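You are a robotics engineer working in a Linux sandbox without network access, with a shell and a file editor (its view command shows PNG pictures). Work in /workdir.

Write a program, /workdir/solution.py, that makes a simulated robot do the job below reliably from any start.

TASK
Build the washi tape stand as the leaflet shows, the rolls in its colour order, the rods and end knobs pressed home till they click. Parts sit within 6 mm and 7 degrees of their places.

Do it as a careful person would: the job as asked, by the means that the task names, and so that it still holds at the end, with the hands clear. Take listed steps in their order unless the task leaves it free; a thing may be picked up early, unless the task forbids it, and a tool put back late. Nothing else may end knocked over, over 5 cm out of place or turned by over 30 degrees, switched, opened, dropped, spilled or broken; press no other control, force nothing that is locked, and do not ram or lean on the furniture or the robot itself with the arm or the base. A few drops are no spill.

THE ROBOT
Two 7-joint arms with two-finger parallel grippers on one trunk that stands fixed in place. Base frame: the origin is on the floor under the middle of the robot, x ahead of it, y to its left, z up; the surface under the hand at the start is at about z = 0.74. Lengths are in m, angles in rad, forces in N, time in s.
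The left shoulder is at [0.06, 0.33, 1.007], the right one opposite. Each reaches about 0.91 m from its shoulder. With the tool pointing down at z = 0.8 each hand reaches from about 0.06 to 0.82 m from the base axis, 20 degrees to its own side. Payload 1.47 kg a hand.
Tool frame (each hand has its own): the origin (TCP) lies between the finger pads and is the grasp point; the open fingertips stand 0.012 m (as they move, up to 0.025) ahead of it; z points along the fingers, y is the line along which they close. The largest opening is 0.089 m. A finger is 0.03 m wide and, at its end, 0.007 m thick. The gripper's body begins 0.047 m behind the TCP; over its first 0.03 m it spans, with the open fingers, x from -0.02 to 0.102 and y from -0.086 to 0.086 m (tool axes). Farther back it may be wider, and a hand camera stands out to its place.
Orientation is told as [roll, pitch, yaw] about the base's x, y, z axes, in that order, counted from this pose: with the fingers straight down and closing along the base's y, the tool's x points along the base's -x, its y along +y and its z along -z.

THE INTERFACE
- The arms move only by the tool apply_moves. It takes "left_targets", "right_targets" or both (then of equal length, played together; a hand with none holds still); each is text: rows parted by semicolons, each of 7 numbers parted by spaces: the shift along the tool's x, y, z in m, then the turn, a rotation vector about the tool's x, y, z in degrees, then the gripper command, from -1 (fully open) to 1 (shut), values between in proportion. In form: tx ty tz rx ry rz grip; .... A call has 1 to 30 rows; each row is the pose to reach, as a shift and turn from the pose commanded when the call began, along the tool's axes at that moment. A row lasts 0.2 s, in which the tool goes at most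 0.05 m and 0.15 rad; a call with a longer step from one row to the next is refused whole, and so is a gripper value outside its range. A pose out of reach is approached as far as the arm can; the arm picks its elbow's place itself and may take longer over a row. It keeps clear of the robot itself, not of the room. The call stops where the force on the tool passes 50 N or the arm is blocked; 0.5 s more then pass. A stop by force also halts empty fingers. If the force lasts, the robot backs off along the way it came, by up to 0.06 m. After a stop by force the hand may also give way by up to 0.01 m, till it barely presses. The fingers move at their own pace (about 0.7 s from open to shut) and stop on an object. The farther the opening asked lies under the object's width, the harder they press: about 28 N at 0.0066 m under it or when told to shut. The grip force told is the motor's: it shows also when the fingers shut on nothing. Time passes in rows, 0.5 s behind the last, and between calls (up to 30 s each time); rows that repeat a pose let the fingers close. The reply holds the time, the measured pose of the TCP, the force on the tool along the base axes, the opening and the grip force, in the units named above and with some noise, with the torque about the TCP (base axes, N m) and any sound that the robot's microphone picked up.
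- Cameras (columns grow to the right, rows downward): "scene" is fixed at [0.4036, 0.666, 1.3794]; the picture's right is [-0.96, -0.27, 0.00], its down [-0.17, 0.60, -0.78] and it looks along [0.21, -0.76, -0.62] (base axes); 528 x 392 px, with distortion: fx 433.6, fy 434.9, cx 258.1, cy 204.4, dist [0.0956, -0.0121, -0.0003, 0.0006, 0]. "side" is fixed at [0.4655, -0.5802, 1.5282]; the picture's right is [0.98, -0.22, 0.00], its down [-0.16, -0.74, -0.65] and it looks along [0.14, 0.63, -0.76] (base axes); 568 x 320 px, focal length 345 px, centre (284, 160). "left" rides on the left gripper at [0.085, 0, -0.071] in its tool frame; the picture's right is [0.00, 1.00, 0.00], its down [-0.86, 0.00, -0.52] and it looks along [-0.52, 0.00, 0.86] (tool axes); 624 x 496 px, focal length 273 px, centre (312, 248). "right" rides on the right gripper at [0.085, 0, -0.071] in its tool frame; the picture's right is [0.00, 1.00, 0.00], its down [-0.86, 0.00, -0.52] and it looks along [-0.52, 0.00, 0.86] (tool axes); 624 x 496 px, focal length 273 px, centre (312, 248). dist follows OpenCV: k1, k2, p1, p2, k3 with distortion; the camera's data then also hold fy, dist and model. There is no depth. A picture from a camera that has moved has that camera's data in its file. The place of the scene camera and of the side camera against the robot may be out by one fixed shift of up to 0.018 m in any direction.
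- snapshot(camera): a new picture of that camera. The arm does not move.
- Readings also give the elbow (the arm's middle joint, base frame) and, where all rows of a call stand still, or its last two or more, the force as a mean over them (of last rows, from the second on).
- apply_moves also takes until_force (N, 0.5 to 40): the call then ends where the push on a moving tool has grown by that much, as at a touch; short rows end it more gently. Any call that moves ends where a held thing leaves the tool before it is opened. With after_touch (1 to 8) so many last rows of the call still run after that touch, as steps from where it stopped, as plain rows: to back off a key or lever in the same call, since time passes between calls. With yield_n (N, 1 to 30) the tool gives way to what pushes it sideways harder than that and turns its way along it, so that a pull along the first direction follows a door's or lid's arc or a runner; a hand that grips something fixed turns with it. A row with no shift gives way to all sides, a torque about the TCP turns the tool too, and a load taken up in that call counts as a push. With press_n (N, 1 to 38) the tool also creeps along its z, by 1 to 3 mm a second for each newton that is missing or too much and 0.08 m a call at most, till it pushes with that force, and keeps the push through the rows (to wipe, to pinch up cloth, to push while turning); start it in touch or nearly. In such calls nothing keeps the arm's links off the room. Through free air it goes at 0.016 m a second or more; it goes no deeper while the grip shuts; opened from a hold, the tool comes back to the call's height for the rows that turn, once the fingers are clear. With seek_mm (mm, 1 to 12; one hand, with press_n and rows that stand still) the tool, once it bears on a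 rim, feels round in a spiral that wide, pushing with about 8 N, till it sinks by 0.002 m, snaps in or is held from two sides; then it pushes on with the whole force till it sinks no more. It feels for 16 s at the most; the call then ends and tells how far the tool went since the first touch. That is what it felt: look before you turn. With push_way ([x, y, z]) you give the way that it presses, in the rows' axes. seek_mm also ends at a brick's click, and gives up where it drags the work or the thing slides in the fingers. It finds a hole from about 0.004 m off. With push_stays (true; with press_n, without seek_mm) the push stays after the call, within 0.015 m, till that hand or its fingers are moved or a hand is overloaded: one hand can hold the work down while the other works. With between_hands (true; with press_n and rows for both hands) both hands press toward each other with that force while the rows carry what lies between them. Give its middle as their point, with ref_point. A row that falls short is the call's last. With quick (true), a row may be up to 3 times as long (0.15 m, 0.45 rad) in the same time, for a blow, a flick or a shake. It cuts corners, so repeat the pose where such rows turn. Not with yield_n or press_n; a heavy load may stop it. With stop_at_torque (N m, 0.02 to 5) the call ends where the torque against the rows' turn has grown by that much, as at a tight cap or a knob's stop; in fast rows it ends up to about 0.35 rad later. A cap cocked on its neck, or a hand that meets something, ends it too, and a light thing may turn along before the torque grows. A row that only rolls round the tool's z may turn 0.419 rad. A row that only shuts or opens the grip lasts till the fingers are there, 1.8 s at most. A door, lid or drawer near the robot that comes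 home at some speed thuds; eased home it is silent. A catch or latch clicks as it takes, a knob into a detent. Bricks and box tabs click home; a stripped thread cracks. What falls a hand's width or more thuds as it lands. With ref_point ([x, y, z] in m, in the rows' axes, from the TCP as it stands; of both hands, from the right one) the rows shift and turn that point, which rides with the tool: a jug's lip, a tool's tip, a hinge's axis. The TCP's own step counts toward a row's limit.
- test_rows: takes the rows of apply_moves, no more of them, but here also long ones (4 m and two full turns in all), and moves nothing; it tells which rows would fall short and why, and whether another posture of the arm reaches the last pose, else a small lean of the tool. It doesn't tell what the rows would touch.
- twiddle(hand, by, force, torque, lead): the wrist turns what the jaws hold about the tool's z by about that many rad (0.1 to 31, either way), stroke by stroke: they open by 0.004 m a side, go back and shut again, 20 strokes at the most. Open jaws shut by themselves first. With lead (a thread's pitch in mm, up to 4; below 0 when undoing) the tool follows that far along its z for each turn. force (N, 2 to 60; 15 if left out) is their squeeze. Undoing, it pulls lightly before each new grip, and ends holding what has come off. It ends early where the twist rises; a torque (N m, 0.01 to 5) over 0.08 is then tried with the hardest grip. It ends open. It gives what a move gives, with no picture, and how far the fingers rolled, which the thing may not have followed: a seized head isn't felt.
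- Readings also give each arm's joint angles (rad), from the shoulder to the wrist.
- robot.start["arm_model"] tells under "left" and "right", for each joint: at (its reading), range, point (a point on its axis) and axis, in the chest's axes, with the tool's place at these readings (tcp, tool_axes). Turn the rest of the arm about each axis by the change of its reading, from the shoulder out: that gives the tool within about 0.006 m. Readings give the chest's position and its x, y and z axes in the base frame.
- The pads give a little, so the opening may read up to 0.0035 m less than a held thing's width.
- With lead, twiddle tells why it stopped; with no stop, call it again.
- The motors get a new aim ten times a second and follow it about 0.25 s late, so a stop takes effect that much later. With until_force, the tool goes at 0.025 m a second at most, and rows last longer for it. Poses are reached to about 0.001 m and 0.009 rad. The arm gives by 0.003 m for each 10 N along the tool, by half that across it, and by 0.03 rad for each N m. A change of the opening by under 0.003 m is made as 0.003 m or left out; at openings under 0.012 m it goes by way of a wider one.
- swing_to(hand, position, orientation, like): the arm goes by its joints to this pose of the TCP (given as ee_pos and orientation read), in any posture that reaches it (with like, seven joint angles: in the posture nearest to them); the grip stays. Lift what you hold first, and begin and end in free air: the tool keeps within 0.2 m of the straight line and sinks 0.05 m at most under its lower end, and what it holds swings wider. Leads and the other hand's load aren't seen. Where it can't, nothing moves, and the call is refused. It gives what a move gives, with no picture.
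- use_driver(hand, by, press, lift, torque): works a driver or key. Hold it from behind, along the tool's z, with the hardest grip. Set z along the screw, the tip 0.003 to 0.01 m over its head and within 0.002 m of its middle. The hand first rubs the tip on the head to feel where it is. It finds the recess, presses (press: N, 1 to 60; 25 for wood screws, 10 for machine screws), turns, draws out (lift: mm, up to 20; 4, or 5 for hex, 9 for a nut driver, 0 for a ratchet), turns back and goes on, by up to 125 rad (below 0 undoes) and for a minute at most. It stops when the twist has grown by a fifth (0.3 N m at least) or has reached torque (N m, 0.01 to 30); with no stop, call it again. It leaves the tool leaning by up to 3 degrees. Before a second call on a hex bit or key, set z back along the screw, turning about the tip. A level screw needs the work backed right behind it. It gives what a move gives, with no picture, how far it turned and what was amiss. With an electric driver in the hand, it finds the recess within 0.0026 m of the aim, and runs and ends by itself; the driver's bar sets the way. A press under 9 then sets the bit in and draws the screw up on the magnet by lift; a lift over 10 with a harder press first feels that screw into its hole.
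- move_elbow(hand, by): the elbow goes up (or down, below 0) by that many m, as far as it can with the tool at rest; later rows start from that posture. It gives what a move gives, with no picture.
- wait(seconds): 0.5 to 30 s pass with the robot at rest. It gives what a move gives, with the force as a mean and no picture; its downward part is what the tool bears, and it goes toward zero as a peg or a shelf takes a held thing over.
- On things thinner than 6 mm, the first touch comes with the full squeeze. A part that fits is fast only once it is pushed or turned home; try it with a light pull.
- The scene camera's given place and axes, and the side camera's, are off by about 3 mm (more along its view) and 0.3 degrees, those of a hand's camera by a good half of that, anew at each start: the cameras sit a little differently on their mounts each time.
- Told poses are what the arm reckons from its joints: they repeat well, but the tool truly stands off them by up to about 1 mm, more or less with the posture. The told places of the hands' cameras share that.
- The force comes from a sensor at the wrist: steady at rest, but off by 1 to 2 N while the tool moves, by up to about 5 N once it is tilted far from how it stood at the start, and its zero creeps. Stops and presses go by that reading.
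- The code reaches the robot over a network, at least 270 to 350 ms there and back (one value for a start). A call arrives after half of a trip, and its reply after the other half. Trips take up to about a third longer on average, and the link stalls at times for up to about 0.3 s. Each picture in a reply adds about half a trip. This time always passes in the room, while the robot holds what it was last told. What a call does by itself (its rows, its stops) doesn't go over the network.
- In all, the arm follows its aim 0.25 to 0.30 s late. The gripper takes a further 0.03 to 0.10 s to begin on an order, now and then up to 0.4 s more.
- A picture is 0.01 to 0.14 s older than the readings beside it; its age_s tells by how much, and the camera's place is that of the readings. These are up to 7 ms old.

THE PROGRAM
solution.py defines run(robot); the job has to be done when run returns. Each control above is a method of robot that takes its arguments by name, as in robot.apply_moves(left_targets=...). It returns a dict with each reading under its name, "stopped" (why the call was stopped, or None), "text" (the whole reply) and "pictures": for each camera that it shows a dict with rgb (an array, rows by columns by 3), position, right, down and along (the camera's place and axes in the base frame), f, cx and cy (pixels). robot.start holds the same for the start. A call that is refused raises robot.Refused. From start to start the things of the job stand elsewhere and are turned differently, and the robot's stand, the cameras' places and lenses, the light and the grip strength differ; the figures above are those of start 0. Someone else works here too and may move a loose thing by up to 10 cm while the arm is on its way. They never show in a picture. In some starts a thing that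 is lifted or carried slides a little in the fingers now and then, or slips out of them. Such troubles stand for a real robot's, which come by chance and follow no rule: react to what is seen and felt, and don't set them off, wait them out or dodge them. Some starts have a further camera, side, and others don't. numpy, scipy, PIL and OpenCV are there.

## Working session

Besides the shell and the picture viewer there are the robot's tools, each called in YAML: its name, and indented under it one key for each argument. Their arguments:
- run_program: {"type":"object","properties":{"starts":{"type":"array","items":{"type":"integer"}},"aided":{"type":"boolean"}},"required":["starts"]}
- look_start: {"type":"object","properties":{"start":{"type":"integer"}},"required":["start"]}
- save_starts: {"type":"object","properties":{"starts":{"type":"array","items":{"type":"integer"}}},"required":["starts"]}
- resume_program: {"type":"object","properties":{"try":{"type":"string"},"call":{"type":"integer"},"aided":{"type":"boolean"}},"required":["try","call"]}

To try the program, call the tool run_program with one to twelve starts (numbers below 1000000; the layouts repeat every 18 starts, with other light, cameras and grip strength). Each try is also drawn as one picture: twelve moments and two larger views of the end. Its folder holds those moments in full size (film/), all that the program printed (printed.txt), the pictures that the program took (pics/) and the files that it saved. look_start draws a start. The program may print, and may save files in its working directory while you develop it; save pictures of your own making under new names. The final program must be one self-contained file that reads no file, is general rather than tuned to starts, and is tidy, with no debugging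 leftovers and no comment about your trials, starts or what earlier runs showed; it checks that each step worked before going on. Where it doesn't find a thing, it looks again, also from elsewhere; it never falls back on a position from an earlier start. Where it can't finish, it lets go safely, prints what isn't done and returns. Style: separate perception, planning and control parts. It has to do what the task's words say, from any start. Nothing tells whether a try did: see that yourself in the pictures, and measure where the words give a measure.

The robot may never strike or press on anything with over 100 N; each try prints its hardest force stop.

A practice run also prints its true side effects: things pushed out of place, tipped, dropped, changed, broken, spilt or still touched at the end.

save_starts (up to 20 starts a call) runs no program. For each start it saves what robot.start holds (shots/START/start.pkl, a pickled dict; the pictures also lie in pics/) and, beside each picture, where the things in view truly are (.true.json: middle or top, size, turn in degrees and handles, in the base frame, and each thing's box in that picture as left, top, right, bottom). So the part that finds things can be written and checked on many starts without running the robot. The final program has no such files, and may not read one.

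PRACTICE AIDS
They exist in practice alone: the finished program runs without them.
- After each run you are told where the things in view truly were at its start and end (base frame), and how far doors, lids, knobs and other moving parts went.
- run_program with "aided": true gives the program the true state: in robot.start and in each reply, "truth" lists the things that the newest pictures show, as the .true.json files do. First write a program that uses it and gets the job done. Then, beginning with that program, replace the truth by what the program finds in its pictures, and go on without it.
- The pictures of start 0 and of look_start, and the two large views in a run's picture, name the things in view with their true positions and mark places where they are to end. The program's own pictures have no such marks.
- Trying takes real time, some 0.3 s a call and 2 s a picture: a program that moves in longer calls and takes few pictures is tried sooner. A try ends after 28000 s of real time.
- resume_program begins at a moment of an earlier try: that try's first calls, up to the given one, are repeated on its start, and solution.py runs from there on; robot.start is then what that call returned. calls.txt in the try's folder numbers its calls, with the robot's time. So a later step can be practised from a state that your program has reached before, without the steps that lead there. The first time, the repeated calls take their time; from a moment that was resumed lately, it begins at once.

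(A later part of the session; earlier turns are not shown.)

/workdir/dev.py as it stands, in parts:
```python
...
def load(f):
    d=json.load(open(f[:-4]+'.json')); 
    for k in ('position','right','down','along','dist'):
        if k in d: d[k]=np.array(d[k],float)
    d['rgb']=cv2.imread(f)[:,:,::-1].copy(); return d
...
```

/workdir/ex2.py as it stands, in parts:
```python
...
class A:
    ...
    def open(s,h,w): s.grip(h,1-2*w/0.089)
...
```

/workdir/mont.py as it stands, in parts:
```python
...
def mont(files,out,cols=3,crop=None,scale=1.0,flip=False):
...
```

```bash
cd /workdir; ls -la . src data v | head -120; cat src/a_geom.py src/d_kin.py; cat dev.py truthlib.py mont.py ex2.py
```

```text
.:
total 92
drwxr-xr-x  9 agent agent 4096 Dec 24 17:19 .
drwxr-xr-x 22 root  root  4096 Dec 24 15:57 ..
drwxr-xr-x  2 agent agent 4096 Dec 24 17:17 data
-rw-r--r--  1 agent agent 1271 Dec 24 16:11 dev.py
-rw-r--r--  1 agent agent 2771 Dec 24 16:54 ex2.py
-rw-r--r--  1 agent agent 1714 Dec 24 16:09 ex_head.py
-rw-r--r--  1 agent agent 9187 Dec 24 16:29 exp_rod.py
-rw-r--r--  1 agent agent  683 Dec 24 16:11 mont.py
drwxr-xr-x  2 agent agent 4096 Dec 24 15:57 pics
drwxr-xr-x 38 agent agent 4096 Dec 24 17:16 runs
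drwxr-xr-x 20 agent agent 4096 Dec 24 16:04 shots
-rw-r--r--  1 agent agent 9156 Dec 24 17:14 solution.py
drwxr-xr-x  2 agent agent 4096 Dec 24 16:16 src
drwxr-xr-x  3 agent agent 4096 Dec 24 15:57 start0
-rw-r--r--  1 agent agent  765 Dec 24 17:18 t1.py
-rw-r--r--  1 agent agent 2562 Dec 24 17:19 t2.py
-rw-r--r--  1 agent agent 1144 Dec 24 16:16 t_kin.py
-rw-r--r--  1 agent agent  296 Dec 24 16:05 truthlib.py
drwxr-xr-x  2 agent agent 4096 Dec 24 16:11 v

data:
total 130760
drwxr-xr-x 2 agent agent    4096 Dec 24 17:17 .
drwxr-xr-x 9 agent agent    4096 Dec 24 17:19 ..
-rw-r--r-- 1 agent agent 7434753 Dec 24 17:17 survey0.pkl
-rw-r--r-- 1 agent agent 7434911 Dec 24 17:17 survey1.pkl
-rw-r--r-- 1 agent agent 7434911 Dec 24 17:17 survey10.pkl
-rw-r--r-- 1 agent agent 7434911 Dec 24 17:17 survey11.pkl
-rw-r--r-- 1 agent agent 7434911 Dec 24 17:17 survey12.pkl
-rw-r--r-- 1 agent agent 7434911 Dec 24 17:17 survey13.pkl
-rw-r--r-- 1 agent agent 7434911 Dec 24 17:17 survey14.pkl
-rw-r--r-- 1 agent agent 7434911 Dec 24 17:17 survey15.pkl
-rw-r--r-- 1 agent agent 7434911 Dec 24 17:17 survey16.pkl
-rw-r--r-- 1 agent agent 7434753 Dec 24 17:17 survey17.pkl
-rw-r--r-- 1 agent agent 7434911 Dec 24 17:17 survey2.pkl
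-rw-r--r-- 1 agent agent 7434911 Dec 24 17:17 survey3.pkl
-rw-r--r-- 1 agent agent 7434753 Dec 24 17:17 survey4.pkl
-rw-r--r-- 1 agent agent 7434911 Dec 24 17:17 survey5.pkl
-rw-r--r-- 1 agent agent 7434753 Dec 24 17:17 survey6.pkl
-rw-r--r-- 1 agent agent 7434911 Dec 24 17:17 survey7.pkl
-rw-r--r-- 1 agent agent 7434911 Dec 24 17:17 survey8.pkl
-rw-r--r-- 1 agent agent 7434911 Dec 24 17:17 survey9.pkl

src:
total 16
drwxr-xr-x 2 agent agent 4096 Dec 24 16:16 .
drwxr-xr-x 9 agent agent 4096 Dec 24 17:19 ..
-rw-r--r-- 1 agent agent 2072 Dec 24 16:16 a_geom.py
-rw-r--r-- 1 agent agent 3106 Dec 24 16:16 d_kin.py

v:
total 16556
drwxr-xr-x 2 agent agent    4096 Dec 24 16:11 .
drwxr-xr-x 9 agent agent    4096 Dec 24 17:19 ..
-rw-r--r-- 1 agent agent  970276 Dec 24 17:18 a.png
-rw-r--r-- 1 agent agent  885545 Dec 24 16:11 b.png
-rw-r--r-- 1 agent agent 2229564 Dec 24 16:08 l006.png
-rw-r--r-- 1 agent agent 2262490 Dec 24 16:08 l013.png
-rw-r--r-- 1 agent agent 2235280 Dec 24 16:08 l015.png
-rw-r--r-- 1 agent agent 2785120 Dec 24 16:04 m_scene0.png
-rw-r--r-- 1 agent agent 2864684 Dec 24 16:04 m_scene1.png
-rw-r--r-- 1 agent agent 2695604 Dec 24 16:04 m_scene2.png
"""Builds the washi tape stand: upright, two rods, nine rolls in colour order, two end knobs."""
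import cv2
import numpy as np
from scipy import ndimage
from scipy.optimize import least_squares
from scipy.spatial.transform import Rotation

# ======================================================================================
# Geometry helpers
# ======================================================================================

EX, EY, EZ = np.eye(3)
TOOL_DOWN = np.diag([-1.0, 1.0, -1.0])
HANDS = ("left", "right")


def unit(v):
    v = np.asarray(v, float)
    return v / np.linalg.norm(v, axis=-1, keepdims=True)


def rot(vector):
    return Rotation.from_rotvec(vector).as_matrix()


def rotvec(matrix):
    return Rotation.from_matrix(matrix).as_rotvec()


def pose(position=(0, 0, 0), axes=np.eye(3)):
    T = np.eye(4)
    T[:3, :3], T[:3, 3] = axes, position
    return T


def inverse(T):
    return pose(-T[:3, :3].T @ T[:3, 3], T[:3, :3].T)


def apply(T, points):
    return np.asarray(points, float) @ T[:3, :3].T + T[:3, 3]


def shifted(T, shift):
    return pose(T[:3, 3] + shift, T[:3, :3])


def axes_from(z, x):
    """Right-handed axes with the given z and an x as near as possible to the given one."""
    z = unit(z)
    x = unit(np.asarray(x, float) - z * (z @ x))
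    return np.column_stack([x, np.cross(z, x), z])


def heading(angle):
    return np.array([np.cos(angle), np.sin(angle), 0.0])


def turn_between(a, b):
    """The smallest rotation that takes direction a to direction b."""
    axis = np.cross(unit(a), unit(b))
    size = np.linalg.norm(axis)
    return np.eye(3) if size < 1e-9 else rot(axis / size * np.arctan2(size, unit(a) @ unit(b)))


def blend(A, B, share):
    return pose(A[:3, 3] + share * (B[:3, 3] - A[:3, 3]),
                A[:3, :3] @ rot(share * rotvec(A[:3, :3].T @ B[:3, :3])))


def gap(A, B):
    """Distance and angle between two poses."""
    return np.linalg.norm(A[:3, 3] - B[:3, 3]), np.linalg.norm(rotvec(A[:3, :3].T @ B[:3, :3]))


def other(hand):
    return HANDS[1 - HANDS.index(hand)]


class Arm:
    """Forward and inverse kinematics of one arm, for many postures at once."""

    def __init__(self, start, hand):
        model = start["arm_model"][hand]
        chest = pose(start["chest position"], np.array(start["chest axes"]).T)
        self.rest = np.array(model["at"])
        self.low, self.high = np.array(model["range"]).T
        self.points = apply(chest, model["point"])
        self.axes = unit(np.array(model["axis"]) @ chest[:3, :3].T)
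        axes = np.array(model["tool_axes"])
        self.tool = chest @ pose(model["tcp"], axes_from(axes[2], axes[0]))
        self.cross = np.array([np.cross(np.eye(3), a) for a in self.axes])

    def forward(self, q):
        """Tool poses, joint points and joint axes for the postures q (n x 7)."""
        q = np.atleast_2d(q)
        R, t = np.tile(np.eye(3), (len(q), 1, 1)), np.zeros((len(q), 3))
        points, axes = np.empty((2, len(q), 7, 3))
        for j, K in enumerate(self.cross):
            points[:, j], axes[:, j] = R @ self.points[j] + t, R @ self.axes[j]
            angle = (q[:, j] - self.rest[j])[:, None, None]
            R = R @ (np.eye(3) + np.sin(angle) * K + (1 - np.cos(angle)) * (K @ K))
            t = points[:, j] - R @ self.points[j]
        T = np.tile(np.eye(4), (len(q), 1, 1))
        T[:, :3, :3], T[:, :3, 3] = R @ self.tool[:3, :3], R @ self.tool[:3, 3] + t
        return T, points, axes

    @staticmethod
    def jacobian(T, points, axes):
        linear = np.cross(axes, T[:, None, :3, 3] - points)
        return np.concatenate([linear, 0.25 * axes], 2).transpose(0, 2, 1)

    def solve(self, targets, seeds, rounds=40, margin=0.08):
        """Postures near the seeds that reach the targets, and which of them do."""
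        q = np.array(np.atleast_2d(seeds), float)
        targets = np.broadcast_to(targets, (len(q), 4, 4))
        for step in range(rounds + 1):
            T, points, axes = self.forward(q)
            turn = Rotation.from_matrix(targets[:, :3, :3] @ T[:, :3, :3].transpose(0, 2, 1)).as_rotvec()
            error = np.concatenate([targets[:, :3, 3] - T[:, :3, 3], 0.25 * turn], 1)
            size = np.linalg.norm(error, axis=1)
            if step == rounds or size.max() < 2e-5:
                return q, size < 3e-4
            J = self.jacobian(T, points, axes)
            damping = (1e-5 + 0.03 * size ** 2)[:, None, None] * np.eye(6)
            dq = (J.transpose(0, 2, 1) @ np.linalg.solve(J @ J.transpose(0, 2, 1) + damping, error[..., None]))[..., 0]
            q += dq / np.maximum(1, np.abs(dq).max(1, keepdims=True) / 0.5)
            spin = [0, 2, 4, 6]
            q[:, spin] = (q[:, spin] + np.pi) % (2 * np.pi) - np.pi
            q = np.clip(q, self.low + margin, self.high - margin)

    def agility(self, q):
        """The smallest singular value of the Jacobian: near zero, the arm cannot move freely."""
        return np.linalg.svd(self.jacobian(*self.forward(q)), compute_uv=False)[:, -1]

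    def room(self, q):
        """How far the tightest joint is from its end."""
        return np.minimum(q - self.low, self.high - q).min(-1)

import json,cv2,numpy as np
def load(f):
    d=json.load(open(f[:-4]+'.json')); 
    for k in ('position','right','down','along','dist'):
        if k in d: d[k]=np.array(d[k],float)
    d['rgb']=cv2.imread(f)[:,:,::-1].copy(); return d
def proj(c,P):
    Q=np.asarray(P,float)-c['position']; z=Q@c['along']
    return np.stack([c['cx']+c['f']*(Q@c['right'])/z,c['cy']+c.get('fy',c['f'])*(Q@c['down'])/z],-1)
def rect(c,o,u,v,hw,hh,res=0.0002,grid=0.005):
    a=np.arange(-hw,hw,res); b=np.arange(-hh,hh,res)
    P=np.array(o)+a[None,:,None]*np.array(u)+b[:,None,None]*np.array(v)
    uv=proj(c,P).astype(np.float32)-0.5
    im=cv2.remap(c['rgb'],uv[...,0],uv[...,1],cv2.INTER_CUBIC)[:,:,::-1].copy()
    if grid:
        for k in range(-40,41):
            x=int(round((k*grid+hw)/res)); y=int(round((k*grid+hh)/res))
            L=12 if k%2==0 else 6
            cv2.line(im,(x,0),(x,L),(0,0,255),1); cv2.line(im,(0,y),(L,y),(0,0,255),1)
            if k%2==0:
                cv2.putText(im,str(int(round(k*grid*1000))),(x-8,24),0,0.35,(0,255,255),1); cv2.putText(im,str(int(round(k*grid*1000))),(14,y+4),0,0.35,(0,255,255),1)
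            for j in range(-40,41,2):
                if k%2==0: cv2.circle(im,(x,int(round((j*grid+hh)/res))),1,(0,0,255),-1)
    return im
import json,glob,pickle,numpy as np
def truth(i):
    T={}
    for f in sorted(glob.glob(f'/workdir/shots/{i}/pics/*.true.json')):
        for t in json.load(open(f))['things']:
            T[(t['name'],tuple(t['centre']))]=t
    return sorted(T.values(),key=lambda t:(t['name'],t['centre'][1]))
import sys,glob,cv2,numpy as np
def mont(files,out,cols=3,crop=None,scale=1.0,flip=False):
    ims=[]
    for f in files:
        im=cv2.imread(f)
        if crop: im=im[crop[1]:crop[3],crop[0]:crop[2]]
        if flip: im=im[::-1,::-1]
        im=cv2.resize(im,None,fx=scale,fy=scale,interpolation=cv2.INTER_CUBIC).copy()
        cv2.putText(im,f.split('/')[-1][:-4],(3,14),0,0.5,(0,0,255),1)
        ims.append(im)
    h=max(i.shape[0] for i in ims); w=max(i.shape[1] for i in ims)
    rows=(len(ims)+cols-1)//cols
    M=np.zeros((rows*h,cols*w,3),np.uint8)
    for k,im in enumerate(ims): M[k//cols*h:k//cols*h+im.shape[0],k%cols*w:k%cols*w+im.shape[1]]=im
    cv2.imwrite(out,M)
np.set_printoptions(precision=4,suppress=True,linewidth=200)
def ori2R(o): return Rotation.from_euler('xyz',o).as_matrix()@TOOL_DOWN
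def R2ori(R): return Rotation.from_matrix(R@TOOL_DOWN).as_euler('xyz')
class A:
    def __init__(s,robot):
        s.r=robot; s.last=robot.start; s.g={'left':-1,'right':-1}; s.arms={h:Arm(robot.start,h) for h in HANDS}
    def pose(s,h): return pose(s.last[h+'_ee_pos'],ori2R(s.last[h+'_orientation']))
    def q(s,h): return np.array(s.last[h+'_joint angles'])
    def show(s,h,tag=''):
        L=s.last
        extra=[l for l in L['text'].split('\n') if not l.startswith(('left_','right_','chest','time','left joints','right joints'))]
        print(tag,L['time'],h,L[h+'_ee_pos'],L[h+'_orientation'],'F',L[h+'_ft_force'],'T',L[h+'_torque'],'o',L[h+'_opening'],L[h+'_gripper_force'],L['stopped'] or '',extra or '')
    def move(s,h,T,g=None,step=0.03,hold=1,**kw):
        if g is not None: s.g[h]=g
        g=s.g[h]
        D=inverse(s.pose(h))@T; d=D[:3,3]; rv=rotvec(D[:3,:3])
        n=int(min(30-hold,max(1,np.ceil(np.linalg.norm(d)/step),np.ceil(np.linalg.norm(rv)/0.12))))
        rows=[' '.join('%.5f'%v for v in [*(d*k/n),*np.degrees(rv*k/n),g]) for k in range(1,n+1)]
        rows+=[rows[-1]]*hold
        s.last=s.r.apply_moves(**{h+'_targets':'; '.join(rows)},**kw)
        s.show(h,'move')
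        return s.last
    def rel(s,h,d,**kw): return s.move(h,shifted(s.pose(h),d),**kw)
    def rows(s,h,n=10,**kw):
        s.last=s.r.apply_moves(**{h+'_targets':'; '.join(['0 0 0 0 0 0 %.4f'%s.g[h]]*n)},**kw); s.show(h,'rows')
    def grip(s,h,g):
        s.g[h]=g
        s.last=s.r.apply_moves(**{h+'_targets':'0 0 0 0 0 0 %.4f'%g})
        s.show(h,'grip')
    def open(s,h,w): s.grip(h,1-2*w/0.089)
    def wait(s,h,t=0.5): s.last=s.r.wait(seconds=t); s.show(h,'wait')
    def snap(s,c): return s.r.snapshot(camera=c)
    def truth(s,name,c='scene'):
        r=[t for t in s.snap(c)['truth'] if t['name'] in name]
        for t in r: print('   truth',t['name'],t['centre'],t['yaw'],t['tilt'],t['foot_top_z'])
        return r
    def best(s,h,T,n=200):
        a=s.arms[h]; rng=np.random.default_rng(0)
        seeds=rng.uniform([-1.5,-0.8,-1.2,1,-2,0,-3],[1.5,0.8,1.2,2.6,2,2,3],(n,7))
        q,ok=a.solve(T,seeds); q=q[ok]
        el=a.forward(q)[1][:,3,2]
        sc=np.minimum(a.agility(q)/0.1,1)+np.minimum(a.room(q)/0.5,1)+np.minimum((el-1.0)/0.2,1)-0.05*np.abs(q[:,[0,2,4]]).sum(1)-0.05*np.abs(q-s.q(h)).sum(1)
        return q[sc.argmax()]
    def swing(s,h,T):
        q=s.best(h,T)
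        s.last=s.r.swing_to(hand=h,position=[float(v) for v in T[:3,3]],orientation=[float(v) for v in R2ori(T[:3,:3])],like=[float(v) for v in q])
        s.show(h,'swing'); print('    like',q,'got',s.q(h),'err',gap(T,s.pose(h)))
```

```bash
cd /workdir; ls runs; ls runs/004*/pics | head -50; python3 -c "
import pickle,numpy as np
from scipy.spatial.transform import Rotation as Ro
np.set_printoptions(precision=5,suppress=True,linewidth=200)
log,tr=pickle.load(open('data/survey10.pkl','rb'))
for h,T,p in log:
    C=np.eye(4);C[:3,:3]=np.array([p['right'],p['down'],p['along']]).T;C[:3,3]=p['position']
    M=np.linalg.inv(T)@C
    print(h,M[:3,3],np.degrees(Ro.from_matrix(M[:3,:3]).as_rotvec()),p['position'],p['right'],p['f'],p['cx'])
for t in tr: print(t)
"
```

```text
002_start2
003_start10
004_start10
005_start10
006_start10
007_start10
008_start10
009_start10
010_start10
011_start10
012_start10
013_start10
014_start10
015_start10
016_start10
017_start10
018_start0
018_start1
018_start2
018_start3
018_start4
018_start5
018_start6
018_start7
018_start8
019_start10
019_start11
019_start12
019_start13
019_start14
019_start15
019_start16
019_start17
019_start5
019_start7
019_start9
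000_left.json
000_left.png
000_right.json
000_right.png
000_scene.json
000_scene.png
000_side.json
000_side.png
004_left.json
004_left.png
006_left.json
006_left.png
009_left.json
009_left.png
011_left.json
011_left.png
014_left.json
014_left.png
016_left.json
016_left.png
020_left.json
020_left.png
022_left.json
022_left.png
025_left.json
025_left.png
028_left.json
028_left.png
030_left.json
030_left.png
033_left.json
033_left.png
left [ 0.0852 -0.0001 -0.0696] [-24.33318 -24.39499  87.56017] [0.2352 0.1996 1.1995] [-0.0002  1.     -0.0008] 272.9 312.0
right [ 0.08506  0.00017 -0.07217] [-24.32415 -24.39855  87.53614] [ 0.2349 -0.1509  1.203 ] [0.0014 1.     0.001 ] 272.9 312.0
left [ 0.08504  0.0002  -0.06943] [-24.36919 -24.52351  87.52694] [0.4647 0.2002 1.1999] [-0.0003  1.     -0.0018] 272.9 312.0
right [ 0.08532 -0.0001  -0.07154] [-24.27759 -24.38573  87.53711] [ 0.4649 -0.149   1.2012] [-0.0006  1.     -0.0014] 272.9 312.0
left [ 0.08506 -0.0004  -0.06987] [-24.3441  -24.47634  87.5092 ] [0.2752 0.2599 1.0687] [-0.0007  1.     -0.0017] 272.9 312.0
right [ 0.08535 -0.00023 -0.07253] [-24.31388 -24.3724   87.56582] [ 0.2748 -0.0512  1.0718] [-0.0022  1.     -0.0007] 272.9 312.0
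left [ 0.08526 -0.0003  -0.06957] [-24.32785 -24.43136  87.50256] [0.2744 0.0893 1.0701] [-0.001   1.     -0.0015] 272.9 312.0
right [ 0.08552  0.0006  -0.07234] [-24.35695 -24.45751  87.54321] [ 0.2745 -0.2795  1.0733] [-0.0002  1.     -0.0012] 272.9 312.0
{'name': 'upright', 'centre': [0.305, 0.001, 0.757], 'size': [0.152, 0.05, 0.016], 'yaw': -90.0, 'tilt': 0, 'foot_top_z': [0.749, 0.765]}
{'name': 'washi roll', 'centre': [0.507, -0.335, 0.755], 'size': [0.045, 0.045, 0.015], 'yaw': -162.0, 'tilt': 22, 'foot_top_z': [0.738, 0.773]}
{'name': 'washi roll', 'centre': [0.432, 0.126, 0.756], 'size': [0.045, 0.045, 0.015], 'yaw': 145.0, 'tilt': 0, 'foot_top_z': [0.749, 0.764]}
{'name': 'washi roll', 'centre': [0.414, -0.274, 0.756], 'size': [0.045, 0.045, 0.015], 'yaw': 1.0, 'tilt': 0, 'foot_top_z': [0.749, 0.764]}
{'name': 'washi roll', 'centre': [0.48, -0.135, 0.756], 'size': [0.045, 0.045, 0.015], 'yaw': 90.0, 'tilt': 0, 'foot_top_z': [0.749, 0.764]}
{'name': 'washi roll', 'centre': [0.27, -0.13, 0.756], 'size': [0.045, 0.045, 0.015], 'yaw': -98.0, 'tilt': 0, 'foot_top_z': [0.749, 0.764]}
{'name': 'washi roll', 'centre': [0.38, 0.21, 0.756], 'size': [0.045, 0.045, 0.015], 'yaw': 10.0, 'tilt': 0, 'foot_top_z': [0.749, 0.764]}
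{'name': 'washi roll', 'centre': [0.527, -0.217, 0.756], 'size': [0.045, 0.045, 0.015], 'yaw': -166.0, 'tilt': 0, 'foot_top_z': [0.749, 0.764]}
{'name': 'washi roll', 'centre': [0.396, -0.14, 0.756], 'size': [0.045, 0.045, 0.015], 'yaw': -30.0, 'tilt': 0, 'foot_top_z': [0.749, 0.764]}
{'name': 'washi roll', 'centre': [0.307, -0.329, 0.756], 'size': [0.045, 0.045, 0.015], 'yaw': 141.0, 'tilt': 0, 'foot_top_z': [0.749, 0.764]}
{'name': 'long rod', 'centre': [0.48, 0.25, 0.809], 'size': [0.024, 0.024, 0.113], 'yaw': 90.0, 'tilt': 0, 'foot_top_z': [0.753, 0.866]}
{'name': 'end knob', 'centre': [0.295, 0.23, 0.757], 'size': [0.034, 0.034, 0.017], 'yaw': 90.0, 'tilt': 0, 'foot_top_z': [0.749, 0.766]}
{'name': 'short rod', 'centre': [0.53, 0.076, 0.761], 'size': [0.024, 0.024, 0.068], 'yaw': 75.0, 'tilt': 90, 'foot_top_z': [0.749, 0.773]}
{'name': 'end knob', 'centre': [0.295, 0.155, 0.757], 'size': [0.034, 0.034, 0.017], 'yaw': 90.0, 'tilt': 0, 'foot_top_z': [0.749, 0.766]}
{'name': 'stand base', 'centre': [0.45, 0.0, 0.764], 'size': [0.16, 0.1, 0.031], 'yaw': -90.0, 'tilt': 0, 'foot_top_z': [0.749, 0.78]}
{'name': 'project board', 'centre': [0.39, 0.0, 0.752], 'size': [0.66, 0.3, 0.025], 'yaw': -90.0, 'tilt': 0, 'foot_top_z': [0.74, 0.765]}
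{'name': 'leaflet', 'centre': [0.671, 0.006, 0.873], 'size': [0.42, 0.193, 0.265], 'yaw': -89.0, 'tilt': 0, 'foot_top_z': [0.74, 1.005]}
```

```bash
cd /workdir; python3 -c "
from mont import mont
import glob
f=sorted(glob.glob('runs/004_start10/pics/0[0-9][0-9]_left.png'))[1:]
print(f)
mont(f,'v/a.png',cols=4,crop=(112,60,512,400),scale=1.0,flip=True)
"
```

```text
['runs/004_start10/pics/004_left.png', 'runs/004_start10/pics/006_left.png', 'runs/004_start10/pics/009_left.png', 'runs/004_start10/pics/011_left.png', 'runs/004_start10/pics/014_left.png', 'runs/004_start10/pics/016_left.png', 'runs/004_start10/pics/020_left.png', 'runs/004_start10/pics/022_left.png', 'runs/004_start10/pics/025_left.png', 'runs/004_start10/pics/028_left.png', 'runs/004_start10/pics/030_left.png', 'runs/004_start10/pics/033_left.png']
```

View /workdir/v/a.png

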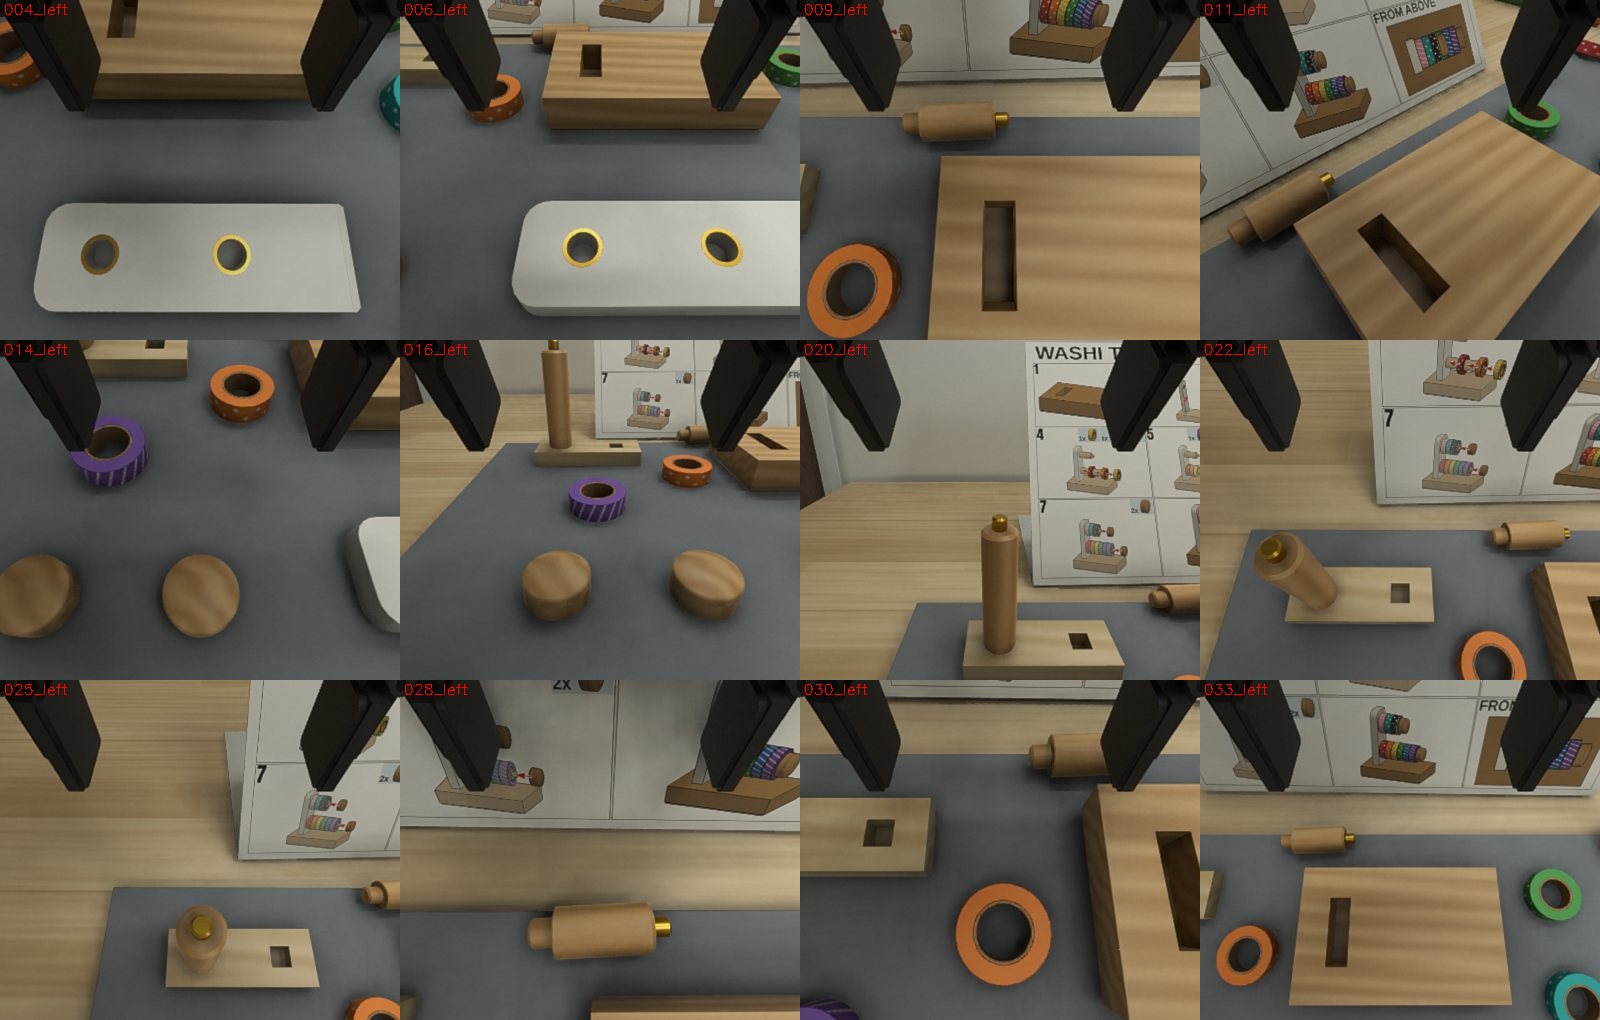

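```bash
cd /workdir; python3 -c "
import pickle,numpy as np,cv2
ims=[]
for i in (10,3):
  log,tr=pickle.load(open(f'data/survey{i}.pkl','rb'))
  S=np.array([p['rgb'] for h,T,p in log if h=='right']).astype(float)
  ims.append(S[0])
out=[]
for im in ims:
  a=im[270:470,110:260][:,:,::-1]
  a=(255*(a/255)**0.55).astype(np.uint8)
  a=cv2.resize(a,None,fx=5,fy=5,interpolation=cv2.INTER_CUBIC)
  for x in range(110,260,10): cv2.putText(a,str(x),((x-110)*5-8,12),0,0.35,(0,0,255)); cv2.line(a,((x-110)*5,14),((x-110)*5,22),(0,0,255))
  for y in range(270,470,10): cv2.putText(a,str(y),(0,(y-270)*5+4),0,0.35,(0,0,255))
  out.append(a)
cv2.imwrite('v/a.png',np.hstack(out))
"
```

```text
(no output)
```

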